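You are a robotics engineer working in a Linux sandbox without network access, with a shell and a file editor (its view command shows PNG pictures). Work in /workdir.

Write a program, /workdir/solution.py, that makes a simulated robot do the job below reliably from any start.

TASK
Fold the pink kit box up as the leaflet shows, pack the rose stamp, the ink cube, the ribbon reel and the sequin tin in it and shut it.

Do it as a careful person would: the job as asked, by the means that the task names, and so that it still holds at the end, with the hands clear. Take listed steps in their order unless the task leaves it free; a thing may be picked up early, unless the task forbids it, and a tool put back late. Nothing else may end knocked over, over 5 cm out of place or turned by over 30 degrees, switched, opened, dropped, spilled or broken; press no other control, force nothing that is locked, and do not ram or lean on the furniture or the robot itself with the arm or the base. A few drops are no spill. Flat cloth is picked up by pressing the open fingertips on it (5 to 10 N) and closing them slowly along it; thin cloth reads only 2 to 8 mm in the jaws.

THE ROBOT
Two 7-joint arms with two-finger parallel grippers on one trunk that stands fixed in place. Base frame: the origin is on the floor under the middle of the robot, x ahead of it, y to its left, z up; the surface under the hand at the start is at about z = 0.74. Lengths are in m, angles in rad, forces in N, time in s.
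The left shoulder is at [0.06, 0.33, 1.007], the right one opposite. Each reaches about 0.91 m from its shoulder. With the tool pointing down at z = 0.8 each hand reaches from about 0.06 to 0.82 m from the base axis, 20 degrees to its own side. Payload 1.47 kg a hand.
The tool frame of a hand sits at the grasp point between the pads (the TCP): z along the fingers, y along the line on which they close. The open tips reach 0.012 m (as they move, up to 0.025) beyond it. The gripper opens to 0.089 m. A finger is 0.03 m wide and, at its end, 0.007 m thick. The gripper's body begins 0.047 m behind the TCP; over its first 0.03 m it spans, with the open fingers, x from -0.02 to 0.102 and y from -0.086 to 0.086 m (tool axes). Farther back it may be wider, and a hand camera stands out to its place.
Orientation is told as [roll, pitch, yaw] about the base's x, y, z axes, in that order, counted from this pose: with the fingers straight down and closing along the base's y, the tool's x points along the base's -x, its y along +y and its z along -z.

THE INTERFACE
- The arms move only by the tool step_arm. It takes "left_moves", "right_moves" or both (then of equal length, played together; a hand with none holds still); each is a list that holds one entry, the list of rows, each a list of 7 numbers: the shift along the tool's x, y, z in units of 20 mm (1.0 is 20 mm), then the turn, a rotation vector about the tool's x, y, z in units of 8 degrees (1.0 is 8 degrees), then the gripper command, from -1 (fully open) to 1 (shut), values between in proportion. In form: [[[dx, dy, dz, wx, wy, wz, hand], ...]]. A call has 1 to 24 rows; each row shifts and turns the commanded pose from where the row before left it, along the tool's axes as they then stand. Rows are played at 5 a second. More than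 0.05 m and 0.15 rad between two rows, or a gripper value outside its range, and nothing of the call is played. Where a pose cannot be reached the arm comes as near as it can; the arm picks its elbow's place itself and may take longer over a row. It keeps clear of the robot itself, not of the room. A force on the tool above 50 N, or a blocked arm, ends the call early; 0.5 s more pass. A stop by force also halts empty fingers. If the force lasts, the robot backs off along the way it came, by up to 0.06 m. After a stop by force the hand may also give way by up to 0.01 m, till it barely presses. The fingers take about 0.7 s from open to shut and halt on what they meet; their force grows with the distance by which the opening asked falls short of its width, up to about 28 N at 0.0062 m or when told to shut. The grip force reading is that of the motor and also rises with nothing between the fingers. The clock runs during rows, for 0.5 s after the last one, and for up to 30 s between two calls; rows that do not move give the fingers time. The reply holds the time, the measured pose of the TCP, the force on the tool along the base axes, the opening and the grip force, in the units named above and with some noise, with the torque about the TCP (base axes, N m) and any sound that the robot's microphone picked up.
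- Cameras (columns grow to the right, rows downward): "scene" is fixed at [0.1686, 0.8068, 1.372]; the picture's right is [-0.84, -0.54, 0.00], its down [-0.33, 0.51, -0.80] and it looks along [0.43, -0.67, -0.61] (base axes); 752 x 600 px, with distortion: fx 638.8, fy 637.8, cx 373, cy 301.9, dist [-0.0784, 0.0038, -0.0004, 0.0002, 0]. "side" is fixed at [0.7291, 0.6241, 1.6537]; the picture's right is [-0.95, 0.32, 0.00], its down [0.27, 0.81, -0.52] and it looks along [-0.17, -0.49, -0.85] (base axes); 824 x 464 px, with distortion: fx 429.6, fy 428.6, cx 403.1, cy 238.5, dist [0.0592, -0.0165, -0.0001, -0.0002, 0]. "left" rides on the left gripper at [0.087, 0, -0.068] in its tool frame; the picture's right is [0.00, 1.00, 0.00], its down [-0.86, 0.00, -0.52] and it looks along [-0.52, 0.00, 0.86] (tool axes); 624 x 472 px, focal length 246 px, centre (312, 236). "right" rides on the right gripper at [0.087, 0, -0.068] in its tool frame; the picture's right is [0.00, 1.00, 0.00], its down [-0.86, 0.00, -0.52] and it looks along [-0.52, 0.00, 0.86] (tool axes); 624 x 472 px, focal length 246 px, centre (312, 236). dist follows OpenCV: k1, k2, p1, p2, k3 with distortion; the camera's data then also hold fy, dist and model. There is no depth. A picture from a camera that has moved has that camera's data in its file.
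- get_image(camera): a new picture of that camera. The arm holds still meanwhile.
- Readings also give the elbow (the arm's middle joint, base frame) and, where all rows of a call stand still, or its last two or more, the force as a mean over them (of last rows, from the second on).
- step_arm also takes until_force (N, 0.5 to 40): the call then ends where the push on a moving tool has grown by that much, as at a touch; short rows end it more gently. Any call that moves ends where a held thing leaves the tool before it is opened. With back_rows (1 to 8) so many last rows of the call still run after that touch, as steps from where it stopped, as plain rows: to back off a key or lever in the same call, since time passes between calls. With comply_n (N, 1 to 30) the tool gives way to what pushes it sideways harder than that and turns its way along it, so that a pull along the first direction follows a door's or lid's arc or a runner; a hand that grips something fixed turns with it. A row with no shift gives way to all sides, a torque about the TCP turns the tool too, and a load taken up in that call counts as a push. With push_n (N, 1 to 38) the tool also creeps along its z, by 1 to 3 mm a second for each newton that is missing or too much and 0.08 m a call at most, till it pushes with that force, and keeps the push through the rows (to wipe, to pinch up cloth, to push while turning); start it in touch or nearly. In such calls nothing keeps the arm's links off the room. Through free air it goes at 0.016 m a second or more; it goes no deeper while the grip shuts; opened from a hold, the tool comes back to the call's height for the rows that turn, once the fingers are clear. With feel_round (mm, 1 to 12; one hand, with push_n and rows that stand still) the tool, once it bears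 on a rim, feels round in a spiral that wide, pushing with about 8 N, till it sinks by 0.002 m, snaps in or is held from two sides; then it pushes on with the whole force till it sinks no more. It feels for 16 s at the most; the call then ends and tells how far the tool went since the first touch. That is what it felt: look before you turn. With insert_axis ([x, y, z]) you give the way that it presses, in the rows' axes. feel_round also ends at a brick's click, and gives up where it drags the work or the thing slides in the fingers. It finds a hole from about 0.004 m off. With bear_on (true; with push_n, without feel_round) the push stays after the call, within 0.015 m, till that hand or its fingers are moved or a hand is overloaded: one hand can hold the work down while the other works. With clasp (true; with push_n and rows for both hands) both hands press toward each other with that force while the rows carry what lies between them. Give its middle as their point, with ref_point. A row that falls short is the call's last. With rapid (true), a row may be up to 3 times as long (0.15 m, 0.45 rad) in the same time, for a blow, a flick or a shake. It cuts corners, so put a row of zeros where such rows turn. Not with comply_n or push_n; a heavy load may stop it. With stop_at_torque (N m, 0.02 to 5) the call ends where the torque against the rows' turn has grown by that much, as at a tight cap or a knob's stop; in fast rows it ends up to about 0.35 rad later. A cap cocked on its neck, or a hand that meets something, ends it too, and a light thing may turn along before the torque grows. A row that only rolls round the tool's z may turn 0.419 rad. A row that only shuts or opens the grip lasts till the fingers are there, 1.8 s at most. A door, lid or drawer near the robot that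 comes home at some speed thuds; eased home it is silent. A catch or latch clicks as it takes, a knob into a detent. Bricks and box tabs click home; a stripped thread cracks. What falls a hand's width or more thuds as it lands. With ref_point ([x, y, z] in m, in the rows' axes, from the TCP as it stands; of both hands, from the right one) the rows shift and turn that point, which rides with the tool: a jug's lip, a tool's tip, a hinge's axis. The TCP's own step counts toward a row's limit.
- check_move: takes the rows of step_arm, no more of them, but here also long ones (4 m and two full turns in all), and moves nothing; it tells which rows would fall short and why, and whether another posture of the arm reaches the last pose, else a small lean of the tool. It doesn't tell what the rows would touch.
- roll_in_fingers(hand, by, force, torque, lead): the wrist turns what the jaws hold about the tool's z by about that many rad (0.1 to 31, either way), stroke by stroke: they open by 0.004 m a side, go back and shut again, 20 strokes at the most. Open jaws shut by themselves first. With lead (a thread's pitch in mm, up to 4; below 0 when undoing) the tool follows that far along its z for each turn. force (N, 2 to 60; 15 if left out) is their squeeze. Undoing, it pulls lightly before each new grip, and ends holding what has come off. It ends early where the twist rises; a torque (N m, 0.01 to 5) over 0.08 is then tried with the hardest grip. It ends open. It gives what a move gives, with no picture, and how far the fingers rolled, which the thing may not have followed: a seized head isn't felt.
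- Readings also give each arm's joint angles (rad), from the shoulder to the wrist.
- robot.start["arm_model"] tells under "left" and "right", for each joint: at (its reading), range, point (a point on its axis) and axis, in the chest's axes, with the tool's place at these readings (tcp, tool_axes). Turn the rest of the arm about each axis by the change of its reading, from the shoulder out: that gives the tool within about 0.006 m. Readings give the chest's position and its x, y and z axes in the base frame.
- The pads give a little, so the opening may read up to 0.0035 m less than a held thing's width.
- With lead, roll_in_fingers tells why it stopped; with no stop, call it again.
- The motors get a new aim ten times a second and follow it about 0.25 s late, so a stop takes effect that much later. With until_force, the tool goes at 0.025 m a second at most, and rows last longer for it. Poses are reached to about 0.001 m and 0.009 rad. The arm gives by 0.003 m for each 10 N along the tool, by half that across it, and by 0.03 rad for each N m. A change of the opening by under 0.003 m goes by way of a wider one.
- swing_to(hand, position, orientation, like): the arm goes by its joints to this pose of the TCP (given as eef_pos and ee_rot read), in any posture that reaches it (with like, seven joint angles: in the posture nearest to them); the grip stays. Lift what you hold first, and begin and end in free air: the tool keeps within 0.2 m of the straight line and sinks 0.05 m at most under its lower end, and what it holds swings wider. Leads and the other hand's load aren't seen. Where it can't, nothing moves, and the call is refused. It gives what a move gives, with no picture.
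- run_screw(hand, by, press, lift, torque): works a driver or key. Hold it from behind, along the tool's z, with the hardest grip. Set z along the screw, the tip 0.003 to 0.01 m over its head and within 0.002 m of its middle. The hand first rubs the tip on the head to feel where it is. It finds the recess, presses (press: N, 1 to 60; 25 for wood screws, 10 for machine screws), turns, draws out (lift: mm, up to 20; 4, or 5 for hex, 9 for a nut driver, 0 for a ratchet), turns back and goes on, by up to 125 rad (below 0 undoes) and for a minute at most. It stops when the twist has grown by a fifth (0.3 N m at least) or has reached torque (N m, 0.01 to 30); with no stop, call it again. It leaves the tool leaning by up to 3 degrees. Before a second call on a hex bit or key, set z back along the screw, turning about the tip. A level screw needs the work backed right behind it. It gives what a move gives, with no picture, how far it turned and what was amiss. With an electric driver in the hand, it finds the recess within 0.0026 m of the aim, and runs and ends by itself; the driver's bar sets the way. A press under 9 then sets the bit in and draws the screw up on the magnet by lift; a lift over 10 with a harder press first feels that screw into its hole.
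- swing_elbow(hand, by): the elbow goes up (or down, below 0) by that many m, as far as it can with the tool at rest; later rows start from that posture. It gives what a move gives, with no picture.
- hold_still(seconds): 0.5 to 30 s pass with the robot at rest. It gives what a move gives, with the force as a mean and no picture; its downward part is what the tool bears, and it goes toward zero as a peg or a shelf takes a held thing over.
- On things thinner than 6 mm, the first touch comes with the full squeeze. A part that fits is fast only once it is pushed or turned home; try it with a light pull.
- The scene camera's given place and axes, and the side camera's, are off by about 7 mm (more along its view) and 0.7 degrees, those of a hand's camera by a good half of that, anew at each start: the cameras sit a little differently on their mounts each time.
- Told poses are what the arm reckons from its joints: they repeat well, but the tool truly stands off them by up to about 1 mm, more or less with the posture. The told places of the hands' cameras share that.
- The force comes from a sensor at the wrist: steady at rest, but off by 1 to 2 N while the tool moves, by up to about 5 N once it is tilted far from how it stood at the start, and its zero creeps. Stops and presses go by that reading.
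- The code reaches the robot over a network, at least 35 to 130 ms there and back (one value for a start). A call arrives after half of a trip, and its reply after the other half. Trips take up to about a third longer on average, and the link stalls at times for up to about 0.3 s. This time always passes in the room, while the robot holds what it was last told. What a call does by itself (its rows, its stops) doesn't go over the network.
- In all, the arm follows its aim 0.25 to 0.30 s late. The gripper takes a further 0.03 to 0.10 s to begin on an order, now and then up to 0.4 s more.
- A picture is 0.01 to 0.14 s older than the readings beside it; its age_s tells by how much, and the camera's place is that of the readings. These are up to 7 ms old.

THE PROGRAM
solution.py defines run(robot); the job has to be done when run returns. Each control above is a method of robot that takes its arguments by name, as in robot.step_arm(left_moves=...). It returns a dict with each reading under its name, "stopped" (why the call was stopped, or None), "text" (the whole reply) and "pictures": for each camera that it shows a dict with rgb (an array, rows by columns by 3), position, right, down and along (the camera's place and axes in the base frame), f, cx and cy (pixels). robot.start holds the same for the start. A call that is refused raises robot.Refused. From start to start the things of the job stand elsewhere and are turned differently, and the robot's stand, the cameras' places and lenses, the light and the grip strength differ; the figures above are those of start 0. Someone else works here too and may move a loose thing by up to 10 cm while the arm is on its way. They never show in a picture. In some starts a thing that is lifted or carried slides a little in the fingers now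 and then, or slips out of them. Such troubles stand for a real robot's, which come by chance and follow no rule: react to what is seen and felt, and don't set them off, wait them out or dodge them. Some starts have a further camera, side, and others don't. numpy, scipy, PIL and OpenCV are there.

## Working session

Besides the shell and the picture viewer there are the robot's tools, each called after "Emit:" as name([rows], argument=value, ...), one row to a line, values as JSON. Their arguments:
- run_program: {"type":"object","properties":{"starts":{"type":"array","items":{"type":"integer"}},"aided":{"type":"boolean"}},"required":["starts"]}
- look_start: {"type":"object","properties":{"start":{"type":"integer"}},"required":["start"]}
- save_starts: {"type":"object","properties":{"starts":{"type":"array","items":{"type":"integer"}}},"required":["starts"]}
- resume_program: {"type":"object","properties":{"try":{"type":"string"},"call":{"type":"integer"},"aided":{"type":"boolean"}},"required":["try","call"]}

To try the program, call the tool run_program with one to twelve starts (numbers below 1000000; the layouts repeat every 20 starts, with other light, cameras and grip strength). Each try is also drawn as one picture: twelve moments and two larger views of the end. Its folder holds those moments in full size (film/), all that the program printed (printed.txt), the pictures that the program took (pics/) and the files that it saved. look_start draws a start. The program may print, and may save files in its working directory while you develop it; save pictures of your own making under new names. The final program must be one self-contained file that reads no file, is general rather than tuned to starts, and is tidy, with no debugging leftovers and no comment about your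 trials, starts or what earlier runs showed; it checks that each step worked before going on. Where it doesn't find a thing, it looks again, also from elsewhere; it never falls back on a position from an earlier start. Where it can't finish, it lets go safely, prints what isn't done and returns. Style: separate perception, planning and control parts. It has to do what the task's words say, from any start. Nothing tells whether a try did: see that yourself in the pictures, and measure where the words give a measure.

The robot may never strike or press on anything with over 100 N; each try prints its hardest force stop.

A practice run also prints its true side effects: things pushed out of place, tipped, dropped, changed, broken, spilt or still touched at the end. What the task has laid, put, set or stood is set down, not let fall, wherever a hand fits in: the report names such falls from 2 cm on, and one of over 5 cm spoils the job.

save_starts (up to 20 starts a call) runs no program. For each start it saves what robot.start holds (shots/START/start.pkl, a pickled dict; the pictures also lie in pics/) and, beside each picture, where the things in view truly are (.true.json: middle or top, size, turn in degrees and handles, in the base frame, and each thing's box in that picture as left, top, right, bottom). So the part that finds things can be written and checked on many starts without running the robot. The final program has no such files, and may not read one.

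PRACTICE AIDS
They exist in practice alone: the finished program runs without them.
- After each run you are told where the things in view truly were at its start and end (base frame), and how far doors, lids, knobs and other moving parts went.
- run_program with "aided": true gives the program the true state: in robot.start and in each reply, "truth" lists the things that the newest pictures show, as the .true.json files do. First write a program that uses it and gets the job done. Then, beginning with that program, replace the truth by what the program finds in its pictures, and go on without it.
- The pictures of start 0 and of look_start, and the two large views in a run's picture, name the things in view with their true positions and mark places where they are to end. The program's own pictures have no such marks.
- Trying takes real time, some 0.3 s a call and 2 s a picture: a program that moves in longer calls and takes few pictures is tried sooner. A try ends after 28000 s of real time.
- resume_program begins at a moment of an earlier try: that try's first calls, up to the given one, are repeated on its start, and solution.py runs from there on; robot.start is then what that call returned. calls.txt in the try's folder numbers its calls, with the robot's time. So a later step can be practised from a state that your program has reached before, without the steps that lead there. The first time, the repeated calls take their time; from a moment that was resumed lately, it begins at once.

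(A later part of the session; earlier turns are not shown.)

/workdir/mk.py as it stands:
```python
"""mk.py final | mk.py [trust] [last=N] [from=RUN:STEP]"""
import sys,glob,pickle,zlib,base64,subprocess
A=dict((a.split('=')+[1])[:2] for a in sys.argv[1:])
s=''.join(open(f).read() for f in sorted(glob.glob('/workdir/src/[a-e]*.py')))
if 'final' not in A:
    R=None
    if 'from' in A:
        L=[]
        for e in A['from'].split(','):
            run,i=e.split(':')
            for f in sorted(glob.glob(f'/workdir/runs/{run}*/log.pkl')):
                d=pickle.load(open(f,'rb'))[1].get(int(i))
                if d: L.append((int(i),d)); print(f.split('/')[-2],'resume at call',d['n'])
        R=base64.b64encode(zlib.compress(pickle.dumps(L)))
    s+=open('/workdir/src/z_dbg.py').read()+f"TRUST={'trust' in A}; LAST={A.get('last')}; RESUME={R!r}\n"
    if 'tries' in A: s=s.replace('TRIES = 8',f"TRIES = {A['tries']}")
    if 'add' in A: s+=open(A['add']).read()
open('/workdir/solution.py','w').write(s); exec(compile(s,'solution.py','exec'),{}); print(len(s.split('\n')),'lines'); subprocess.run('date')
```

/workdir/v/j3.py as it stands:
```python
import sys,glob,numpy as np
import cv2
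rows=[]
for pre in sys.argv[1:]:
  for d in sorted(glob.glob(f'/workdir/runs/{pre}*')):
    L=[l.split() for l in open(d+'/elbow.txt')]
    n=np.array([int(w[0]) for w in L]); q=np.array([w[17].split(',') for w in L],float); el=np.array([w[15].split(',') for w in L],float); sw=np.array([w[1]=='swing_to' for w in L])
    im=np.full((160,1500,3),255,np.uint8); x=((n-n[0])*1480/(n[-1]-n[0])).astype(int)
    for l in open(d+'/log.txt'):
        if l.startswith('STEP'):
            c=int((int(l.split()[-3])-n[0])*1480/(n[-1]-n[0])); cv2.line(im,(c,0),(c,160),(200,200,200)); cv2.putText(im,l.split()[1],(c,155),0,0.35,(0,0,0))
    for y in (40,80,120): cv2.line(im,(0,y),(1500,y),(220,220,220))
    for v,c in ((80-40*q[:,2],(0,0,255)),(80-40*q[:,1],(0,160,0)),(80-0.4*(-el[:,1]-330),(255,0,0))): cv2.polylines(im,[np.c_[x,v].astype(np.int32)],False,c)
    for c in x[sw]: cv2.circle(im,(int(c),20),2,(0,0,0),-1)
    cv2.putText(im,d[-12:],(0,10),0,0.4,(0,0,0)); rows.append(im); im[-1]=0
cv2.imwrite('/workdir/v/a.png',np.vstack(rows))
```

```bash
cd /workdir && ls -dlt runs/06[5-9]* | head -30; for d in runs/067*; do echo $d; tail -3 $d/printed.txt; grep -c . $d/log.txt; grep -h leant $d/log.txt | head -3; done; cat src/z_dbg.py
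```

```text
drwxr-xr-x 4 agent agent 4096 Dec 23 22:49 runs/069_start217
drwxr-xr-x 3 agent agent 4096 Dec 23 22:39 runs/068_start214
drwxr-xr-x 4 agent agent 4096 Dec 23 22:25 runs/067_start217
drwxr-xr-x 4 agent agent 4096 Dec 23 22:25 runs/067_start215
drwxr-xr-x 4 agent agent 4096 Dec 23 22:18 runs/067_start214
drwxr-xr-x 4 agent agent 4096 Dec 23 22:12 runs/066_start214
drwxr-xr-x 4 agent agent 4096 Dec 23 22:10 runs/066_start201
drwxr-xr-x 4 agent agent 4096 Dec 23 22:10 runs/066_start204
drwxr-xr-x 4 agent agent 4096 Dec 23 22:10 runs/066_start218
drwxr-xr-x 4 agent agent 4096 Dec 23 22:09 runs/066_start200
drwxr-xr-x 4 agent agent 4096 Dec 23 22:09 runs/066_start215
drwxr-xr-x 4 agent agent 4096 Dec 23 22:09 runs/066_start216
drwxr-xr-x 4 agent agent 4096 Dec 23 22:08 runs/066_start208
drwxr-xr-x 4 agent agent 4096 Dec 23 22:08 runs/066_start206
drwxr-xr-x 4 agent agent 4096 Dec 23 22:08 runs/066_start217
drwxr-xr-x 4 agent agent 4096 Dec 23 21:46 runs/065_start105
drwxr-xr-x 4 agent agent 4096 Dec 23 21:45 runs/065_start133
drwxr-xr-x 4 agent agent 4096 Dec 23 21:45 runs/065_start130
drwxr-xr-x 4 agent agent 4096 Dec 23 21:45 runs/065_start112
drwxr-xr-x 4 agent agent 4096 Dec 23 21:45 runs/065_start102
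drwxr-xr-x 4 agent agent 4096 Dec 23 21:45 runs/065_start107
drwxr-xr-x 4 agent agent 4096 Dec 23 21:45 runs/065_start123
drwxr-xr-x 4 agent agent 4096 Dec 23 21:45 runs/065_start119
drwxr-xr-x 4 agent agent 4096 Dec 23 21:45 runs/065_start129
drwxr-xr-x 4 agent agent 4096 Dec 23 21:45 runs/065_start111
runs/067_start214
266 Could not bring the blank to the table's edge: the box is not in sight
344 Could not bring the blank to the table's edge: the box is not in sight
346 GAVE UP bring the blank to the table's edge
293
runs/067_start215
476 DONE t 845
424
runs/067_start217
395 Could not pack the ribbon reel: the ribbon reel is not where it was
462 DONE t 869
413


# ---------------- development layer ----------------
import pickle, sys, time, traceback
SH={'inner wall':'IW','wall top':'WT','front wall':'FW','back wall':'BW','lid':'LID','lid flap':'FL','left lid wing':'LW','right lid wing':'RW','left side':'LS','right side':'RS','left front ear':'LFE','right front ear':'RFE','left back ear':'LBE','right back ear':'RBE'}
FINE=()
class D: n=0; T={}; prev={}; log=[]; job=None; t=0; f=None; marks={}; out=[]
def say(*a): D.f.write(' '.join(map(str,a))+'\n'); D.f.flush()
def f1(v): return ','.join(f'{x:.1f}' for x in v)
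def tr():
    o={SH[n[13:]]:t['now'] for n,t in D.T.items() if 'now' in t and n[13:] in SH}
    return ' '.join(f'{k}={o[k]:.{int(k in FINE)}f}' for k in SH.values() if k in o and abs(o[k]-D.prev.get(k,0))>(0.25 if k in FINE else 1.4) and not D.prev.update({k:o[k]}))
def true_angle(panel,ls):
    n=panel.replace('near','left' if ls>0 else 'right').replace('far','right' if ls>0 else 'left').replace('wing','lid wing').replace('flap','lid flap')
    return D.T.get('pink kit box '+n,{}).get('now')
def spy(robot):
    class R:
        start=robot.start; Refused=robot.Refused
        def __getattr__(s,k):
            def f(**kw):
                r=getattr(robot,k)(**kw); D.n+=1; D.t=r.get('t',D.t)
                D.T.update({t['name']:t for t in r.get('truth',[])})
                for p in r.get('pictures',{}).values(): p['call']=D.n
                if k=='step_arm' and D.job.scene.frame:
                    fr=D.job.scene.frame; st=[x.name for x in traceback.extract_stack() if x.name not in('f','play','go','together','move','stroke','<lambda>','run','accomplish','<module>','w','_run_code','_run_module_as_main')][-2:]
                    A=Arms(s); A.reading=r
                    b=D.T.get('pink kit box'); b=f"b{b['centre'][0]*1000:.0f},{b['centre'][1]*1000:.0f},{b['yaw']:.0f}"+(f" tilt{b['tilt']}" if b['tilt'] else '') if b else ''
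                    if b==D.prev.get('b'): b=''
                    else: D.prev['b']=b
                    say(f' {D.n}','/'.join(st),*[f"{h[0]} {f1(fr.to_local(tip_of(A.pose(h))))} g{A.pose(h).gap:.1f}/{r[h+'_grip_force']:.0f} F{f1(A.force(h)@fr.axes)}" for h in SIDES if h+'_moves' in kw],b,tr())
                if k=='swing_to': say(f' {D.n} SWING',kw['hand'],f1(1000*np.array(r[kw['hand']+'_elbow'])),'off',f1(1000*(np.array(r[kw['hand']+'_eef_pos'])-kw['position'])))
                if k!='get_image': D.el.write(f"{D.n} {k} "+' '.join(f"{h[0]} {f1(1000*np.array(r[h+'_eef_pos']))} yaw {np.degrees(r[h+'_ee_rot'][2]):.0f} el {f1(1000*np.array(r[h+'_elbow']))} q {f1(r[h+'_joint angles'])}" for h in SIDES)+'\n'); D.el.flush()
                for l in r['text'].split('\n'):
                    if not l.startswith(('t:','left_','right_','chest','taken','stops so','hardest')) and 'joints allow' not in l and 'as was asked' not in l and l.strip(): say(f'  [{D.n}]',l[:170])
                return r
            return f
    return R()
_vi=View.__init__
def vi(s,camera,picture,gains,mount,hands):
    _vi(s,camera,picture,gains,mount,hands); s.rec=(camera,picture.get('call'),gains,mount,{h:tuple(p) for h,p in hands.items()})
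View.__init__=vi
def fst(f): return f and (f.origin.copy(),f.yaw,f.lid_side)
def rec(kind,s,views,*a):
    D.log.append(dict(kind=kind,n=D.n,views=[v.rec for v in views],frame=fst(s.frame),angles=dict(s.shape.angles),firm=s.firm,things={k:tuple(v) for k,v in s.things.items()},args=a,T=dict(D.T)))
_fit=fit_box
def fit_box(*a,**k):
    f,q,fx=_fit(*a,**k); b=D.T.get('pink kit box')
    say(f'FIT {D.n} {f1(f.origin[:2])},{f.yaw:.1f} q{q:.2f}'+'*'*(not fx),f"err {f1(f.origin[:2]-1000*np.array(b['centre'][:2]))},{wrap(f.yaw-b['yaw'],180):.1f}" if b else '',tr()); return f,q,fx
_lg=lid_gap
def lid_gap(*a): g=_lg(*a); say("MEASURE",D.n,"lidgap",g,"true",true_angle("lid",1),true_angle("back wall",1)); return g
_tb,_me,_sp=Scene.follow_box,Scene.measure,Scene.spot
def tb(s,views,start=None): rec('track',s,views); return _tb(s,views,start)
def me(s,views,panel):
    rec('measure',s,views,panel); a=_me(s,views,panel); t=true_angle(panel,s.frame.lid_side)
    say(f'MEASURE {D.n} {panel} {a} true {t}')
    if TRUST and t is not None and abs(a-t)>6: say('WRONG'); s.expect({panel:t}); return t
    return a
def sp(s,views,name,within=None):
    rec('spot',s,views,name,within); ok=_sp(s,views,name,within); t=D.T.get(name)
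    say(f'SPOT {D.n} {name}',(f1(s.things[name].place[:2])+(f" err {f1(s.things[name].place[:2]-1000*np.array(t['centre'][:2]))} {KINDS[name].symmetry and wrap(s.things[name].yaw-t['yaw'],360/KINDS[name].symmetry):.0f}" if t else '')) if ok else 'no')
    if TRUST and t and (not ok and len(views)==1 or ok and np.linalg.norm(s.things[name].place[:2]-1000*np.array(t['centre'][:2]))>15):
        say('WRONG'); s.things[name]=Spot(vec(*1000*np.array(t['centre'][:2]),s.height),t['yaw']); return True
    return ok
Scene.follow_box,Scene.measure,Scene.spot=tb,me,sp
def state(j):
    s=j.scene; t=s.table
    return dict(n=D.n,t=D.t,frame=fst(s.frame),goal=fst(j.goal),angles=dict(s.shape.angles),firm=s.firm,things={k:tuple(v) for k,v in s.things.items()},table=t and {**t.__dict__,'frame':fst(s.edge)},
        holding=j.holding and tuple(j.holding),aim={h:tuple(p) for h,p in j.arms.aim.items()},unloaded={h:tuple(p) for h,p in j.arms.unloaded.items()},clicks=j.arms.clicks,models=j.arms.models,gains=j.eyes.gains,mounts=j.eyes.mounts)
def restore(j,d):
    s=j.scene; D.n=d['n']; s.frame=Frame(*d['frame']); j.goal=Frame(*d['goal']); s.shape=Shape(d['angles']); s.firm=d['firm']; s.things={k:Spot(*v) for k,v in d['things'].items()}
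    s.table=Table.__new__(Table); s.table.__dict__.update(d['table']); s.edge=Frame(*d['table']['frame']); j.holding=d['holding'] and Hold(*d['holding'])
    j.arms.aim={h:Pose(*p) for h,p in d['aim'].items()}; j.arms.unloaded={h:Pose(*p) for h,p in d['unloaded'].items()}; j.arms.clicks=d['clicks']; j.arms.models=d['models']; j.arms.table_ends=s.table.ends; j.eyes.gains=d['gains']; j.eyes.mounts=d['mounts']
_print=print
def print(*a): say('PRINT',D.n,*a); _print(D.n,*a)
def run(robot):
    D.f=open('log.txt','w'); D.el=open('elbow.txt','w'); r=spy(robot); r.start.setdefault('pictures',{}); r.start.setdefault('arm_model',{}); job=D.job=Job(r); first=0
    if RESUME:
        import base64,zlib
        first,d=min(pickle.loads(zlib.decompress(base64.b64decode(RESUME))),key=lambda e:abs(e[1]['t']-robot.start['t']) if 't' in e[1] else min(np.linalg.norm(e[1]['aim'][h][0]-job.arms.pose(h).tcp) for h in SIDES)); restore(job,d)
    try:
        for i,(what,step) in list(enumerate(job.steps()))[first:LAST]:
            say(f'STEP {i} {what} call {D.n} t {D.t:.0f}'); D.marks[i]=state(job)
            if not accomplish(job,what,step,(Trouble,robot.Refused)): print('GAVE UP',what); break
        else: print('DONE',f't {D.t:.0f}')
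    except Exception: print(traceback.format_exc()[-600:])
    finally: pickle.dump((D.log,D.marks),open('log.pkl','wb'))
```

```bash
cd /workdir && ./py mk.py
```

```text
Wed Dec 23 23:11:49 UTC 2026
1801 lines
```

Emit:
run_program(starts=[200,214,215,217,129,218,204,102], aided=true)

```text
start 200: the program ran to its end; ended at 1136 s after 713 calls; force stops 0; side effects: none; picture: runs/071_start200/film.png
truly, at the start (base frame, m): pink kit box middle [0.524, 0.054, 0.741], turned -1.0 degrees; rose stamp middle [0.633, -0.256, 0.751], turned -27.0 degrees; pink kit box inside top [0.524, 0.055, 0.743], turned -1.0 degrees; ink cube middle [0.712, 0.473, 0.75], turned -23.0 degrees; ribbon reel middle [0.706, -0.349, 0.75], turned 157.0 degrees; sequin tin middle [0.699, 0.368, 0.751], turned -4.0 degrees; pink kit box lid middle [0.527, 0.278, 0.741], turned to 0.0 degrees (shut 90.0, open 0.0); pink kit box back wall middle [0.526, 0.168, 0.741], turned to -0.0 degrees (shut 90.0, open 0.0); pink kit box left lid wing middle [0.428, 0.283, 0.741], turned to 0.0 degrees (shut 90.0, open 0.0); pink kit box right lid wing middle [0.627, 0.28, 0.741], turned to 0.0 degrees (shut 90.0, open 0.0); pink kit box left back ear middle [0.416, 0.17, 0.741], turned to 0.0 degrees (shut 90.0, open 0.0); pink kit box right back ear middle [0.635, 0.166, 0.741], turned to 0.0 degrees (shut 90.0, open 0.0); pink kit box lid flap middle [0.529, 0.383, 0.741], turned to 0.0 degrees (shut 90.0, open 0.0); pink kit box inner wall middle [0.521, -0.118, 0.741], turned to -0.0 degrees (shut 90.0, open 0.0); pink kit box left front ear middle [0.412, -0.059, 0.741], turned to -0.0 degrees (shut 90.0, open 0.0); pink kit box wall top middle [0.521,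 -0.09, 0.741], turned to -0.0 degrees (shut 90.0, open 0.0)
truly, at the end (base frame, m): pink kit box middle [0.504, -0.001, 0.741], turned -1.0 degrees; rose stamp middle [0.538, -0.032, 0.754], turned -2.0 degrees; pink kit box inside top [0.504, 0.001, 0.743], turned -1.0 degrees; ink cube middle [0.465, 0.038, 0.753], turned -92.0 degrees; ribbon reel middle [0.464, -0.026, 0.753], turned 155.0 degrees; sequin tin middle [0.541, 0.031, 0.754], turned -42.0 degrees; pink kit box wall top middle [0.502, -0.087, 0.793], turned to 85.2 degrees (shut 90.0, open 0.0); pink kit box back wall middle [0.506, 0.089, 0.767], turned to 88.9 degrees (shut 90.0, open 0.0); pink kit box front wall middle [0.502, -0.09, 0.767], turned to 89.5 degrees (shut 90.0, open 0.0); pink kit box inner wall middle [0.502, -0.083, 0.768], turned to 94.0 degrees (shut 90.0, open 0.0); pink kit box left back ear middle [0.451, 0.087, 0.767], turned to 89.5 degrees (shut 90.0, open 0.0); pink kit box lid flap middle [0.502, -0.079, 0.77], turned to 88.4 degrees (shut 90.0, open 0.0); pink kit box right front ear middle [0.557, -0.088, 0.767], turned to 89.6 degrees (shut 90.0, open 0.0); pink kit box left front ear middle [0.447, -0.085, 0.767], turned to 89.6 degrees (shut 90.0, open 0.0); pink kit box right back ear middle [0.562, 0.084, 0.767], turned to 89.5 degrees (shut 90.0, open 0.0); pink kit box lid middle [0.504, 0.005, 0.792], turned to 91.6 degrees (shut 90.0, open 0.0)
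truly, parts that move: pink kit box lid turns from 90 (shut) to 0 (open) degrees: 0 at the start, -0.5 to 91.6 on the way, 91.6 at the end; pink kit box back wall turns from 90 (shut) to 0 (open) degrees: -0 at the start, -0.2 to 90.5 on the way, 88.9 at the end; pink kit box left lid wing turns from 90 (shut) to 0 (open) degrees: 0 at the start, 0 to 151.9 on the way, 90.8 at the end; pink kit box right lid wing turns from 90 (shut) to 0 (open) degrees: 0 at the start, 0 to 153.9 on the way, 92 at the end; pink kit box left back ear turns from 90 (shut) to 0 (open) degrees: 0 at the start, -26 to 158.8 on the way, 89.5 at the end; pink kit box right back ear turns from 90 (shut) to 0 (open) degrees: 0 at the start, -26 to 157.3 on the way, 89.5 at the end; pink kit box lid flap turns from 90 (shut) to 0 (open) degrees: 0 at the start, 0 to 116.7 on the way, 88.4 at the end; pink kit box inner wall turns from 90 (shut) to 0 (open) degrees: -0 at the start, -0 to 100.8 on the way, 94 at the end
434 Could not pack the rose stamp: stopped in row 9 (right hand): the held thing left the tool; the commanded pose is now the measured one
581 Could not pack the sequin tin: stopped in row 9 (left hand): the held thing left the tool; the commanded pose is now the measured one
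713 DONE t 1136

start 214: the program ran to its end; ended at 1117 s after 718 calls; force stops 0; side effects: none; picture: runs/071_start214/film.png
truly, at the start (base frame, m): pink kit box middle [0.579, 0.024, 0.741], turned -20.0 degrees; rose stamp middle [0.666, -0.245, 0.751], turned 63.0 degrees; pink kit box inside top [0.58, 0.026, 0.743], turned -20.0 degrees; ink cube middle [0.687, 0.43, 0.75], turned -151.0 degrees; ribbon reel middle [0.505, -0.288, 0.75], turned 51.0 degrees; sequin tin middle [0.504, 0.466, 0.751], turned -116.0 degrees; pink kit box left back ear middle [0.516, 0.169, 0.741], turned to 0.0 degrees (shut 90.0, open 0.0); pink kit box left lid wing middle [0.564, 0.272, 0.741], turned to 0.0 degrees (shut 90.0, open 0.0); pink kit box left side middle [0.476, 0.062, 0.741], turned to 0.0 degrees (shut 90.0, open 0.0); pink kit box back wall middle [0.619, 0.132, 0.741], turned to -0.0 degrees (shut 90.0, open 0.0); pink kit box lid middle [0.657, 0.235, 0.741], turned to 0.0 degrees (shut 90.0, open 0.0); pink kit box left front ear middle [0.437, -0.046, 0.741], turned to -0.0 degrees (shut 90.0, open 0.0); pink kit box lid flap middle [0.693, 0.333, 0.741], turned to 0.0 degrees (shut 90.0, open 0.0); pink kit box inner wall middle [0.52, -0.137, 0.741], turned to -0.0 degrees (shut 90.0, open 0.0); pink kit box wall top middle [0.53, -0.111, 0.741], turned to -0.0 degrees (shut 90.0, open 0.0); pink kit box front wall middle [0.54, -0.084, 0.741], turned to -0.0 degrees (shut 90.0, open 0.0)
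truly, at the end (base frame, m): pink kit box middle [0.494, -0.012, 0.741], turned -1.0 degrees; rose stamp middle [0.529, -0.043, 0.754], turned -1.0 degrees; pink kit box inside top [0.494, -0.01, 0.743], turned -1.0 degrees; ink cube middle [0.457, 0.026, 0.753], turned 178.0 degrees; ribbon reel middle [0.455, -0.036, 0.753], turned 50.0 degrees; sequin tin middle [0.529, 0.021, 0.754], turned -117.0 degrees; pink kit box wall top middle [0.492, -0.098, 0.793], turned to 89.2 degrees (shut 90.0, open 0.0); pink kit box front wall middle [0.492, -0.101, 0.767], turned to 89.4 degrees (shut 90.0, open 0.0); pink kit box lid flap middle [0.492, -0.09, 0.772], turned to 88.7 degrees (shut 90.0, open 0.0); pink kit box inner wall middle [0.492, -0.094, 0.767], turned to 90.0 degrees (shut 90.0, open 0.0); pink kit box right front ear middle [0.547, -0.099, 0.767], turned to 89.6 degrees (shut 90.0, open 0.0); pink kit box left front ear middle [0.437, -0.097, 0.767], turned to 89.6 degrees (shut 90.0, open 0.0); pink kit box back wall middle [0.495, 0.078, 0.767], turned to 88.7 degrees (shut 90.0, open 0.0); pink kit box left back ear middle [0.439, 0.075, 0.767], turned to 89.5 degrees (shut 90.0, open 0.0); pink kit box right back ear middle [0.551, 0.073, 0.767], turned to 89.5 degrees (shut 90.0, open 0.0); pink kit box lid middle [0.494, -0.006, 0.793], turned to 91.1 degrees (shut 90.0, open 0.0)
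truly, parts that move: pink kit box left back ear turns from 90 (shut) to 0 (open) degrees: 0 at the start, -27.9 to 159.6 on the way, 89.5 at the end; pink kit box left lid wing turns from 90 (shut) to 0 (open) degrees: 0 at the start, 0 to 151 on the way, 90.2 at the end; pink kit box left side turns from 90 (shut) to 0 (open) degrees: 0 at the start, 0 to 146.7 on the way, 89.3 at the end; pink kit box back wall turns from 90 (shut) to 0 (open) degrees: -0 at the start, -0.2 to 90.5 on the way, 88.7 at the end; pink kit box lid turns from 90 (shut) to 0 (open) degrees: 0 at the start, -0.5 to 91.1 on the way, 91.1 at the end; pink kit box left front ear turns from 90 (shut) to 0 (open) degrees: -0 at the start, -27.9 to 158.7 on the way, 89.6 at the end; pink kit box lid flap turns from 90 (shut) to 0 (open) degrees: 0 at the start, 0 to 116.9 on the way, 88.7 at the end; pink kit box inner wall turns from 90 (shut) to 0 (open) degrees: -0 at the start, -0 to 100.8 on the way, 90 at the end
718 DONE t 1117

start 215: the program ran to its end; ended at 1128 s after 688 calls; force stops 0; side effects: none; picture: runs/071_start215/film.png
truly, at the start (base frame, m): pink kit box middle [0.497, 0.007, 0.741], turned -17.0 degrees; rose stamp middle [0.668, -0.41, 0.751], turned 106.0 degrees; pink kit box inside top [0.498, 0.008, 0.743], turned -17.0 degrees; ink cube middle [0.62, 0.405, 0.75], turned -169.0 degrees; ribbon reel middle [0.455, -0.281, 0.75], turned 141.0 degrees; sequin tin middle [0.562, 0.425, 0.751], turned 178.0 degrees; pink kit box inner wall middle [0.448, -0.158, 0.741], turned to -0.0 degrees (shut 90.0, open 0.0); pink kit box left back ear middle [0.425, 0.148, 0.741], turned to 0.0 degrees (shut 90.0, open 0.0); pink kit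 box wall top middle [0.456, -0.131, 0.741], turned to -0.0 degrees (shut 90.0, open 0.0); pink kit box front wall middle [0.465, -0.103, 0.741], turned to -0.0 degrees (shut 90.0, open 0.0); pink kit box left lid wing middle [0.467, 0.253, 0.741], turned to 0.0 degrees (shut 90.0, open 0.0); pink kit box back wall middle [0.53, 0.117, 0.741], turned to -0.0 degrees (shut 90.0, open 0.0); pink kit box left front ear middle [0.36, -0.072, 0.741], turned to -0.0 degrees (shut 90.0, open 0.0); pink kit box left side middle [0.392, 0.038, 0.741], turned to 0.0 degrees (shut 90.0, open 0.0); pink kit box lid middle [0.561, 0.222, 0.741], turned to 0.0 degrees (shut 90.0, open 0.0); pink kit box right front ear middle [0.57, -0.135, 0.741], turned to -0.0 degrees (shut 90.0, open 0.0)
truly, at the end (base frame, m): pink kit box middle [0.446, -0.014, 0.741], turned 0.0 degrees; rose stamp middle [0.477, -0.045, 0.754], turned 180.0 degrees; pink kit box inside top [0.446, -0.012, 0.743], turned 0.0 degrees; ink cube middle [0.402, 0.022, 0.753], turned 178.0 degrees; ribbon reel middle [0.407, -0.04, 0.753], turned 146.0 degrees; sequin tin middle [0.479, 0.021, 0.754], turned 177.0 degrees; pink kit box wall top middle [0.445, -0.1, 0.793], turned to 84.0 degrees (shut 90.0, open 0.0); pink kit box front wall middle [0.445, -0.103, 0.767], turned to 89.5 degrees (shut 90.0, open 0.0); pink kit box lid flap middle [0.445, -0.092, 0.772], turned to 89.2 degrees (shut 90.0, open 0.0); pink kit box inner wall middle [0.445, -0.096, 0.768], turned to 95.2 degrees (shut 90.0, open 0.0); pink kit box right front ear middle [0.5, -0.1, 0.767], turned to 89.6 degrees (shut 90.0, open 0.0); pink kit box left front ear middle [0.39, -0.099, 0.767], turned to 89.6 degrees (shut 90.0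, open 0.0); pink kit box back wall middle [0.446, 0.076, 0.767], turned to 89.0 degrees (shut 90.0, open 0.0); pink kit box right back ear middle [0.502, 0.072, 0.767], turned to 89.5 degrees (shut 90.0, open 0.0); pink kit box left back ear middle [0.39, 0.073, 0.767], turned to 89.5 degrees (shut 90.0, open 0.0); pink kit box lid middle [0.446, -0.008, 0.793], turned to 90.7 degrees (shut 90.0, open 0.0)
truly, parts that move: pink kit box inner wall turns from 90 (shut) to 0 (open) degrees: -0 at the start, -0 to 100 on the way, 95.2 at the end; pink kit box left back ear turns from 90 (shut) to 0 (open) degrees: 0 at the start, -27.4 to 159.2 on the way, 89.5 at the end; pink kit box wall top turns from 90 (shut) to 0 (open) degrees: -0 at the start, -0.8 to 96.9 on the way, 84 at the end; pink kit box front wall turns from 90 (shut) to 0 (open) degrees: -0 at the start, -0.1 to 90.9 on the way, 89.5 at the end; pink kit box left lid wing turns from 90 (shut) to 0 (open) degrees: 0 at the start, 0 to 148.8 on the way, 88.8 at the end; pink kit box back wall turns from 90 (shut) to 0 (open) degrees: -0 at the start, -0.2 to 90.5 on the way, 89 at the end; pink kit box left front ear turns from 90 (shut) to 0 (open) degrees: -0 at the start, -27.5 to 159.2 on the way, 89.6 at the end; pink kit box left side turns from 90 (shut) to 0 (open) degrees: 0 at the start, 0 to 146 on the way, 89.2 at the end
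93 Could not bring the blank to the table's edge: the ribbon reel is not where it was
688 DONE t 1128

start 217: the program ran to its end; ended at 954 s after 521 calls; force stops 0; side effects: none; picture: runs/071_start217/film.png
truly, at the start (base frame, m): pink kit box middle [0.567, -0.015, 0.741], turned -174.0 degrees; rose stamp middle [0.541, -0.428, 0.751], turned 18.0 degrees; pink kit box inside top [0.568, -0.017, 0.743], turned -174.0 degrees; ink cube middle [0.54, 0.239, 0.75], turned 62.0 degrees; ribbon reel middle [0.455, -0.435, 0.75], turned -65.0 degrees; sequin tin middle [0.557, 0.35, 0.751], turned -29.0 degrees; pink kit box right lid wing middle [0.492, -0.252, 0.741], turned to 0.0 degrees (shut 90.0, open 0.0); pink kit box right back ear middle [0.47, -0.14, 0.741], turned to 0.0 degrees (shut 90.0, open 0.0); pink kit box right front ear middle [0.447, 0.088, 0.741], turned to -0.0 degrees (shut 90.0, open 0.0); pink kit box right side middle [0.458, -0.026, 0.741], turned to 0.0 degrees (shut 90.0, open 0.0); pink kit box lid middle [0.591, -0.238, 0.741], turned to 0.0 degrees (shut 90.0, open 0.0); pink kit box wall top middle [0.553, 0.128, 0.741], turned to -0.0 degrees (shut 90.0, open 0.0); pink kit box front wall middle [0.556, 0.099, 0.741], turned to -0.0 degrees (shut 90.0, open 0.0); pink kit box inner wall middle [0.55, 0.156, 0.741], turned to 0.0 degrees (shut 90.0, open 0.0); pink kit box back wall middle [0.579, -0.129, 0.741], turned to -0.0 degrees (shut 90.0, open 0.0); pink kit box lid flap middle [0.601, -0.342, 0.741], turned to 0.0 degrees (shut 90.0, open 0.0)
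truly, at the end (base frame, m): pink kit box middle [0.447, 0.014, 0.741], turned 179.0 degrees; rose stamp middle [0.479, 0.044, 0.754], turned -1.0 degrees; pink kit box inside top [0.447, 0.013, 0.743], turned 179.0 degrees; ink cube middle [0.405, -0.019, 0.753], turned 88.0 degrees; ribbon reel middle [0.411, 0.042, 0.753], turned -66.0 degrees; sequin tin middle [0.482, -0.018, 0.754], turned -29.0 degrees; pink kit box wall top middle [0.449, 0.1, 0.793], turned to 85.7 degrees (shut 90.0, open 0.0); pink kit box front wall middle [0.449, 0.104, 0.767], turned to 89.4 degrees (shut 90.0, open 0.0); wild rose die middle [0.504, 0.543, 0.776], turned -65.0 degrees; pink kit box inner wall middle [0.449, 0.097, 0.768], turned to 93.5 degrees (shut 90.0, open 0.0); pink kit box lid flap middle [0.448, 0.093, 0.772], turned to 88.8 degrees (shut 90.0, open 0.0); pink kit box right front ear middle [0.394, 0.101, 0.767], turned to 89.6 degrees (shut 90.0, open 0.0); pink kit box left front ear middle [0.504, 0.099, 0.767], turned to 89.6 degrees (shut 90.0, open 0.0); pink kit box back wall middle [0.446, -0.075, 0.767], turned to 88.7 degrees (shut 90.0, open 0.0); heart die middle [0.579, 0.545, 0.776], turned -117.0 degrees; pink kit box left back ear middle [0.502, -0.072, 0.767], turned to 89.5 degrees (shut 90.0, open 0.0)
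truly, parts that move: pink kit box right lid wing turns from 90 (shut) to 0 (open) degrees: 0 at the start, 0 to 150.6 on the way, 89.9 at the end; pink kit box right back ear turns from 90 (shut) to 0 (open) degrees: 0 at the start, -27.9 to 159 on the way, 89.5 at the end; pink kit box right front ear turns from 90 (shut) to 0 (open) degrees: -0 at the start, -27.9 to 159.4 on the way, 89.6 at the end; pink kit box right side turns from 90 (shut) to 0 (open) degrees: 0 at the start, 0 to 146.6 on the way, 89.2 at the end; pink kit box lid turns from 90 (shut) to 0 (open) degrees: 0 at the start, -0.4 to 91.4 on the way, 91.1 at the end; pink kit box wall top turns from 90 (shut) to 0 (open) degrees: -0 at the start, -0.8 to 96.8 on the way, 85.7 at the end; pink kit box front wall turns from 90 (shut) to 0 (open) degrees: -0 at the start, -0.1 to 91 on the way, 89.4 at the end; pink kit box inner wall turns from 90 (shut) to 0 (open) degrees: 0 at the start, 0 to 100.7 on the way, 93.5 at the end
521 DONE t 954

start 129: the program ran to its end; ended at 1034 s after 599 calls; force stops 0; side effects: none; picture: runs/071_start129/film.png
truly, at the start (base frame, m): pink kit box middle [0.509, 0.027, 0.741], turned -7.0 degrees; rose stamp middle [0.813, -0.184, 0.751], turned 125.0 degrees; pink kit box inside top [0.509, 0.029, 0.743], turned -7.0 degrees; ink cube middle [0.491, 0.424, 0.75], turned 20.0 degrees; ribbon reel middle [0.661, -0.372, 0.75], turned -18.0 degrees; sequin tin middle [0.56, 0.439, 0.751], turned -154.0 degrees; pink kit box inner wall middle [0.488, -0.144, 0.741], turned to -0.0 degrees (shut 90.0, open 0.0); pink kit box wall top middle [0.492, -0.116, 0.741], turned to -0.0 degrees (shut 90.0, open 0.0); pink kit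 box left lid wing middle [0.438, 0.265, 0.741], turned to 0.0 degrees (shut 90.0, open 0.0); pink kit box front wall middle [0.495, -0.087, 0.741], turned to -0.0 degrees (shut 90.0, open 0.0); pink kit box left front ear middle [0.386, -0.074, 0.741], turned to -0.0 degrees (shut 90.0, open 0.0); pink kit box lid middle [0.537, 0.25, 0.741], turned to 0.0 degrees (shut 90.0, open 0.0); pink kit box lid flap middle [0.55, 0.354, 0.741], turned to 0.0 degrees (shut 90.0, open 0.0); pink kit box left back ear middle [0.415, 0.154, 0.741], turned to 0.0 degrees (shut 90.0, open 0.0); pink kit box back wall middle [0.523, 0.141, 0.741], turned to -0.0 degrees (shut 90.0, open 0.0); pink kit box right front ear middle [0.604, -0.101, 0.741], turned to -0.0 degrees (shut 90.0, open 0.0)
truly, at the end (base frame, m): pink kit box middle [0.503, -0.009, 0.741], turned -1.0 degrees; rose stamp middle [0.529, -0.039, 0.754], turned 179.0 degrees; pink kit box inside top [0.503, -0.007, 0.743], turned -1.0 degrees; ink cube middle [0.467, 0.028, 0.753], turned -1.0 degrees; ribbon reel middle [0.463, -0.036, 0.753], turned -19.0 degrees; sequin tin middle [0.54, 0.021, 0.754], turned -154.0 degrees; pink kit box wall top middle [0.502, -0.095, 0.793], turned to 87.4 degrees (shut 90.0, open 0.0); pink kit box front wall middle [0.502, -0.098, 0.767], turned to 89.4 degrees (shut 90.0, open 0.0); pink kit box lid flap middle [0.502, -0.087, 0.772], turned to 88.9 degrees (shut 90.0, open 0.0); pink kit box inner wall middle [0.502, -0.091, 0.768], turned to 91.7 degrees (shut 90.0, open 0.0); pink kit box left front ear middle [0.447, -0.094, 0.767], turned to 89.6 degrees (shut 90.0, open 0.0); pink kit box right front ear middle [0.557, -0.096, 0.767], turned to 89.6 degrees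 (shut 90.0, open 0.0); pink kit box back wall middle [0.505, 0.081, 0.767], turned to 88.8 degrees (shut 90.0, open 0.0); pink kit box left back ear middle [0.449, 0.078, 0.767], turned to 89.5 degrees (shut 90.0, open 0.0); pink kit box right back ear middle [0.561, 0.076, 0.767], turned to 89.5 degrees (shut 90.0, open 0.0); pink kit box lid middle [0.503, -0.003, 0.793], turned to 91.0 degrees (shut 90.0, open 0.0)
truly, parts that move: pink kit box inner wall turns from 90 (shut) to 0 (open) degrees: -0 at the start, -0 to 100.7 on the way, 91.7 at the end; pink kit box wall top turns from 90 (shut) to 0 (open) degrees: -0 at the start, -0.8 to 97.3 on the way, 87.4 at the end; pink kit box left lid wing turns from 90 (shut) to 0 (open) degrees: 0 at the start, 0 to 148.2 on the way, 88.5 at the end; pink kit box front wall turns from 90 (shut) to 0 (open) degrees: -0 at the start, -0.1 to 91.2 on the way, 89.4 at the end; pink kit box left front ear turns from 90 (shut) to 0 (open) degrees: -0 at the start, -27.4 to 158.2 on the way, 89.6 at the end; pink kit box lid turns from 90 (shut) to 0 (open) degrees: 0 at the start, -0.4 to 91.1 on the way, 91 at the end; pink kit box lid flap turns from 90 (shut) to 0 (open) degrees: 0 at the start, 0 to 118 on the way, 88.9 at the end; pink kit box left back ear turns from 90 (shut) to 0 (open) degrees: 0 at the start, -27.3 to 157.8 on the way, 89.5 at the end
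599 DONE t 1034

start 218: the program ran to its end; ended at 993 s after 578 calls; force stops 0; side effects: none; picture: runs/071_start218/film.png
truly, at the start (base frame, m): pink kit box middle [0.65, -0.005, 0.741], turned 23.0 degrees; rose stamp middle [0.516, -0.282, 0.751], turned 89.0 degrees; pink kit box inside top [0.649, -0.004, 0.743], turned 23.0 degrees; ink cube middle [0.536, 0.461, 0.75], turned 1.0 degrees; ribbon reel middle [0.665, -0.284, 0.75], turned 167.0 degrees; sequin tin middle [0.647, 0.465, 0.751], turned 98.0 degrees; pink kit box left lid wing middle [0.47, 0.166, 0.741], turned to 0.0 degrees (shut 90.0, open 0.0); pink kit box lid flap middle [0.522, 0.298, 0.741], turned to 0.0 degrees (shut 90.0, open 0.0); pink kit box lid middle [0.563, 0.201, 0.741], turned to 0.0 degrees (shut 90.0, open 0.0); pink kit box left back ear middle [0.504, 0.057, 0.741], turned to 0.0 degrees (shut 90.0, open 0.0); pink kit box left front ear middle [0.594, -0.154, 0.741], turned to -0.0 degrees (shut 90.0, open 0.0); pink kit box left side middle [0.549, -0.048, 0.741], turned to 0.0 degrees (shut 90.0, open 0.0); pink kit box back wall middle [0.605, 0.1, 0.741], turned to -0.0 degrees (shut 90.0, open 0.0); pink kit box right lid wing middle [0.653, 0.243, 0.741], turned to 0.0 degrees (shut 90.0, open 0.0); pink kit box front wall middle [0.694, -0.111, 0.741], turned to -0.0 degrees (shut 90.0, open 0.0); pink kit box wall top middle [0.706, -0.138, 0.741], turned to -0.0 degrees (shut 90.0, open 0.0)
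truly, at the end (base frame, m): pink kit box middle [0.544, -0.015, 0.741], turned 0.0 degrees; rose stamp middle [0.58, -0.044, 0.754], turned 0.0 degrees; pink kit box inside top [0.544, -0.014, 0.743], turned 0.0 degrees; ink cube middle [0.505, 0.019, 0.753], turned 1.0 degrees; sequin tin middle [0.577, 0.02, 0.754], turned 99.0 degrees; pink kit box wall top middle [0.545, -0.102, 0.793], turned to 86.3 degrees (shut 90.0, open 0.0); pink kit box front wall middle [0.545, -0.105, 0.767], turned to 89.4 degrees (shut 90.0, open 0.0); pink kit box inner wall middle [0.545, -0.098, 0.768], turned to 92.9 degrees (shut 90.0, open 0.0); pink kit box lid flap middle [0.545, -0.093, 0.772], turned to 88.1 degrees (shut 90.0, open 0.0); pink kit box right front ear middle [0.6, -0.101, 0.767], turned to 89.6 degrees (shut 90.0, open 0.0); pink kit box back wall middle [0.544, 0.074, 0.767], turned to 88.1 degrees (shut 90.0, open 0.0); pink kit box right back ear middle [0.6, 0.071, 0.767], turned to 89.5 degrees (shut 90.0, open 0.0); pink kit box left back ear middle [0.488, 0.07, 0.767], turned to 89.5 degrees (shut 90.0, open 0.0); pink kit box lid middle [0.544, -0.009, 0.793], turned to 91.7 degrees (shut 90.0, open 0.0); pink kit box right lid wing middle [0.623, -0.012, 0.773], turned to 93.7 degrees (shut 90.0, open 0.0); pink kit box left lid wing middle [0.465, -0.013, 0.773], turned to 91.6 degrees (shut 90.0, open 0.0)
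truly, parts that move: pink kit box left lid wing turns from 90 (shut) to 0 (open) degrees: 0 at the start, 0 to 153.2 on the way, 91.6 at the end; pink kit box lid flap turns from 90 (shut) to 0 (open) degrees: 0 at the start, 0 to 117.4 on the way, 88.1 at the end; pink kit box lid turns from 90 (shut) to 0 (open) degrees: 0 at the start, -0.4 to 91.7 on the way, 91.7 at the end; pink kit box left back ear turns from 90 (shut) to 0 (open) degrees: 0 at the start, -26.4 to 160.3 on the way, 89.5 at the end; pink kit box left front ear turns from 90 (shut) to 0 (open) degrees: -0 at the start, -26.4 to 158.5 on the way, 89.6 at the end; pink kit box left side turns from 90 (shut) to 0 (open) degrees: 0 at the start, 0 to 145.6 on the way, 89.2 at the end; pink kit box back wall turns from 90 (shut) to 0 (open) degrees: -0 at the start, -0.2 to 90.5 on the way, 88.1 at the end; pink kit box right lid wing turns from 90 (shut) to 0 (open) degrees: 0 at the start, 0 to 156.7 on the way, 93.7 at the end
578 DONE t 993

start 204: the program ran to its end; ended at 1224 s after 791 calls; force stops 0; side effects: none; picture: runs/071_start204/film.png
truly, at the start (base frame, m): pink kit box middle [0.485, 0.034, 0.741], turned -11.0 degrees; rose stamp middle [0.511, -0.24, 0.751], turned -14.0 degrees; pink kit box inside top [0.486, 0.036, 0.743], turned -11.0 degrees; ink cube middle [0.436, 0.46, 0.75], turned 132.0 degrees; ribbon reel middle [0.581, -0.342, 0.75], turned -125.0 degrees; sequin tin middle [0.359, 0.307, 0.751], turned -141.0 degrees; pink kit box lid flap middle [0.549, 0.357, 0.741], turned to 0.0 degrees (shut 90.0, open 0.0); pink kit box lid middle [0.529, 0.254, 0.741], turned to 0.0 degrees (shut 90.0, open 0.0); pink kit box right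 lid wing middle [0.627, 0.238, 0.741], turned to 0.0 degrees (shut 90.0, open 0.0); pink kit box left lid wing middle [0.432, 0.277, 0.741], turned to 0.0 degrees (shut 90.0, open 0.0); pink kit box inner wall middle [0.452, -0.135, 0.741], turned to -0.0 degrees (shut 90.0, open 0.0); pink kit box wall top middle [0.458, -0.107, 0.741], turned to -0.0 degrees (shut 90.0, open 0.0); pink kit box front wall middle [0.463, -0.079, 0.741], turned to -0.0 degrees (shut 90.0, open 0.0); pink kit box back wall middle [0.508, 0.147, 0.741], turned to -0.0 degrees (shut 90.0, open 0.0); pink kit box left front ear middle [0.356, -0.058, 0.741], turned to -0.0 degrees (shut 90.0, open 0.0); pink kit box right back ear middle [0.615, 0.125, 0.741], turned to 0.0 degrees (shut 90.0, open 0.0)
truly, at the end (base frame, m): pink kit box middle [0.398, -0.012, 0.741], turned 0.0 degrees; rose stamp middle [0.431, -0.04, 0.754], turned -1.0 degrees; ink cube middle [0.356, 0.025, 0.753], turned 89.0 degrees; ribbon reel middle [0.358, -0.037, 0.753], turned -125.0 degrees; sequin tin middle [0.433, 0.025, 0.754], turned -77.0 degrees; pink kit box wall top middle [0.397, -0.098, 0.793], turned to 87.1 degrees (shut 90.0, open 0.0); pink kit box front wall middle [0.397, -0.101, 0.767], turned to 89.4 degrees (shut 90.0, open 0.0); pink kit box inner wall middle [0.397, -0.094, 0.768], turned to 92.1 degrees (shut 90.0, open 0.0); pink kit box lid flap middle [0.397, -0.09, 0.772], turned to 87.5 degrees (shut 90.0, open 0.0); pink kit box right front ear middle [0.452, -0.098, 0.767], turned to 89.6 degrees (shut 90.0, open 0.0); pink kit box back wall middle [0.398, 0.078, 0.767], turned to 87.6 degrees (shut 90.0, open 0.0); pink kit box left back ear middle [0.342, 0.074, 0.767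], turned to 89.4 degrees (shut 90.0, open 0.0); pink kit box right back ear middle [0.454, 0.074, 0.767], turned to 89.4 degrees (shut 90.0, open 0.0); pink kit box lid middle [0.398, -0.005, 0.793], turned to 92.2 degrees (shut 90.0, open 0.0); pink kit box right lid wing middle [0.476, -0.009, 0.773], turned to 93.5 degrees (shut 90.0, open 0.0); pink kit box left lid wing middle [0.319, -0.008, 0.773], turned to 92.1 degrees (shut 90.0, open 0.0)
truly, parts that move: pink kit box lid flap turns from 90 (shut) to 0 (open) degrees: 0 at the start, 0 to 117.3 on the way, 87.5 at the end; pink kit box lid turns from 90 (shut) to 0 (open) degrees: 0 at the start, -0.6 to 92.3 on the way, 92.2 at the end; pink kit box right lid wing turns from 90 (shut) to 0 (open) degrees: 0 at the start, 0 to 156.7 on the way, 93.5 at the end; pink kit box left lid wing turns from 90 (shut) to 0 (open) degrees: 0 at the start, 0 to 154.2 on the way, 92.1 at the end; pink kit box inner wall turns from 90 (shut) to 0 (open) degrees: -0 at the start, -0 to 109 on the way, 92.1 at the end; pink kit box wall top turns from 90 (shut) to 0 (open) degrees: -0 at the start, -0.7 to 97.3 on the way, 87.1 at the end; pink kit box front wall turns from 90 (shut) to 0 (open) degrees: -0 at the start, -0.1 to 90.8 on the way, 89.4 at the end; pink kit box back wall turns from 90 (shut) to 0 (open) degrees: -0 at the start, -0.2 to 90.5 on the way, 87.6 at the end
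105 Could not bring the blank to the table's edge: stopped in row 7 (right hand): the held thing left the tool; the commanded pose is now the measured one
656 Could not pack the sequin tin: stopped in row 6 (left hand): the held thing left the tool; the commanded pose is now the measured one
791 DONE t 1224

start 102: the program ran to its end; ended at 990 s after 511 calls; force stops 0; side effects: none; picture: runs/071_start102/film.png
truly, at the start (base frame, m): pink kit box middle [0.489, -0.114, 0.741], turned -11.0 degrees; rose stamp middle [0.367, -0.418, 0.751], turned -129.0 degrees; pink kit box inside top [0.489, -0.113, 0.743], turned -11.0 degrees; ink cube middle [0.622, 0.267, 0.75], turned -94.0 degrees; ribbon reel middle [0.7, -0.311, 0.75], turned 133.0 degrees; sequin tin middle [0.45, 0.303, 0.751], turned 160.0 degrees; pink kit box left lid wing middle [0.433, 0.128, 0.741], turned to 0.0 degrees (shut 90.0, open 0.0); pink kit box left back ear middle [0.402, 0.018, 0.741], turned to 0.0 degrees (shut 90.0, open 0.0); pink kit box left front ear middle [0.36, -0.207, 0.741], turned to -0.0 degrees (shut 90.0, open 0.0); pink kit box front wall middle [0.468, -0.227, 0.741], turned to -0.0 degrees (shut 90.0, open 0.0); pink kit box wall top middle [0.462, -0.256, 0.741], turned to -0.0 degrees (shut 90.0, open 0.0); pink kit box inner wall middle [0.457, -0.284, 0.741], turned to -0.0 degrees (shut 90.0, open 0.0); pink kit box lid middle [0.53, 0.106, 0.741], turned to 0.0 degrees (shut 90.0, open 0.0); pink kit box left side middle [0.381, -0.094, 0.741], turned to 0.0 degrees (shut 90.0, open 0.0); pink kit box back wall middle [0.51, -0.002, 0.741], turned to -0.0 degrees (shut 90.0, open 0.0); pink kit box lid flap middle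 [0.55, 0.209, 0.741], turned to 0.0 degrees (shut 90.0, open 0.0)
truly, at the end (base frame, m): pink kit box middle [0.395, -0.085, 0.741], turned 0.0 degrees; rose stamp middle [0.426, -0.115, 0.754], turned -179.0 degrees; pink kit box inside top [0.394, -0.083, 0.743], turned 0.0 degrees; ink cube middle [0.35, -0.047, 0.753], turned 0.0 degrees; ribbon reel middle [0.356, -0.112, 0.753], turned 135.0 degrees; sequin tin middle [0.427, -0.053, 0.754], turned 161.0 degrees; pink kit box wall top middle [0.395, -0.171, 0.793], turned to 87.7 degrees (shut 90.0, open 0.0); pink kit box front wall middle [0.395, -0.174, 0.767], turned to 89.4 degrees (shut 90.0, open 0.0); pink kit box lid flap middle [0.395, -0.163, 0.772], turned to 89.2 degrees (shut 90.0, open 0.0); pink kit box inner wall middle [0.395, -0.167, 0.768], turned to 91.5 degrees (shut 90.0, open 0.0); pink kit box right front ear middle [0.45, -0.171, 0.767], turned to 89.6 degrees (shut 90.0, open 0.0); pink kit box left front ear middle [0.34, -0.171, 0.767], turned to 89.6 degrees (shut 90.0, open 0.0); pink kit box lid middle [0.394, -0.079, 0.793], turned to 90.7 degrees (shut 90.0, open 0.0); pink kit box right lid wing middle [0.473, -0.082, 0.773], turned to 92.1 degrees (shut 90.0, open 0.0); pink kit box left lid wing middle [0.315, -0.083, 0.773], turned to 90.6 degrees (shut 90.0, open 0.0); pink kit box right side middle [0.479, -0.084, 0.767], turned to 89.2 degrees (shut 90.0, open 0.0)
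truly, parts that move: pink kit box left lid wing turns from 90 (shut) to 0 (open) degrees: 0 at the start, 0 to 151.6 on the way, 90.6 at the end; pink kit box left back ear turns from 90 (shut) to 0 (open) degrees: 0 at the start, -27.9 to 160.5 on the way, 89.5 at the end; pink kit box left front ear turns from 90 (shut) to 0 (open) degrees: -0 at the start, -27.9 to 160.1 on the way, 89.6 at the end; pink kit box front wall turns from 90 (shut) to 0 (open) degrees: -0 at the start, -0.1 to 90.7 on the way, 89.4 at the end; pink kit box wall top turns from 90 (shut) to 0 (open) degrees: -0 at the start, -0.9 to 93.7 on the way, 87.7 at the end; pink kit box inner wall turns from 90 (shut) to 0 (open) degrees: -0 at the start, -0 to 99.6 on the way, 91.5 at the end; pink kit box lid turns from 90 (shut) to 0 (open) degrees: 0 at the start, -0.4 to 90.7 on the way, 90.7 at the end; pink kit box left side turns from 90 (shut) to 0 (open) degrees: 0 at the start, 0 to 146.6 on the way, 89.2 at the end
511 DONE t 990
```

```bash
cd /workdir; for d in runs/071*; do echo "== $d swings $(grep -c SWING $d/log.txt)"; grep -h "^  \[" $d/log.txt | sed 's/^  \[[0-9]*\] //' | cut -c1-90 | sed 's/[0-9.]\+/N/g' | sort | uniq -c | sort -rn | head -12; done; ./py v/j3.py $(ls runs | grep ^071)
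```

```text
== runs/071_start102 swings 18
      4 stopped in row N (right hand): the held thing left the tool; the commanded pose is now the
      2 stopped in row N (left hand): the held thing left the tool; the commanded pose is now the 
      1 heard: click, click
== runs/071_start129 swings 6
      5 stopped in row N (right hand): the held thing left the tool; the commanded pose is now the
      3 stopped in row N (left hand): the held thing left the tool; the commanded pose is now the 
      1 heard: click, click
== runs/071_start200 swings 6
      5 stopped in row N (right hand): the held thing left the tool; the commanded pose is now the
      4 stopped in row N (left hand): the held thing left the tool; the commanded pose is now the 
      1 heard: click, click
== runs/071_start204 swings 32
      6 stopped in row N (right hand): the held thing left the tool; the commanded pose is now the
      3 stopped in row N (left hand): the held thing left the tool; the commanded pose is now the 
      1 heard: click, click
== runs/071_start214 swings 7
      5 stopped in row N (right hand): the held thing left the tool; the commanded pose is now the
      3 stopped in row N (left hand): the held thing left the tool; the commanded pose is now the 
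      1 heard: click, click
== runs/071_start215 swings 13
      4 stopped in row N (right hand): the held thing left the tool; the commanded pose is now the
      3 stopped in row N (left hand): the held thing left the tool; the commanded pose is now the 
      1 heard: click, click
== runs/071_start217 swings 8
      5 stopped in row N (left hand): the held thing left the tool; the commanded pose is now the 
      3 stopped in row N (right hand): the held thing left the tool; the commanded pose is now the
      1 heard: click, click
== runs/071_start218 swings 6
      3 stopped in row N (right hand): the held thing left the tool; the commanded pose is now the
      3 stopped in row N (left hand): the held thing left the tool; the commanded pose is now the 
      1 heard: click, click
```

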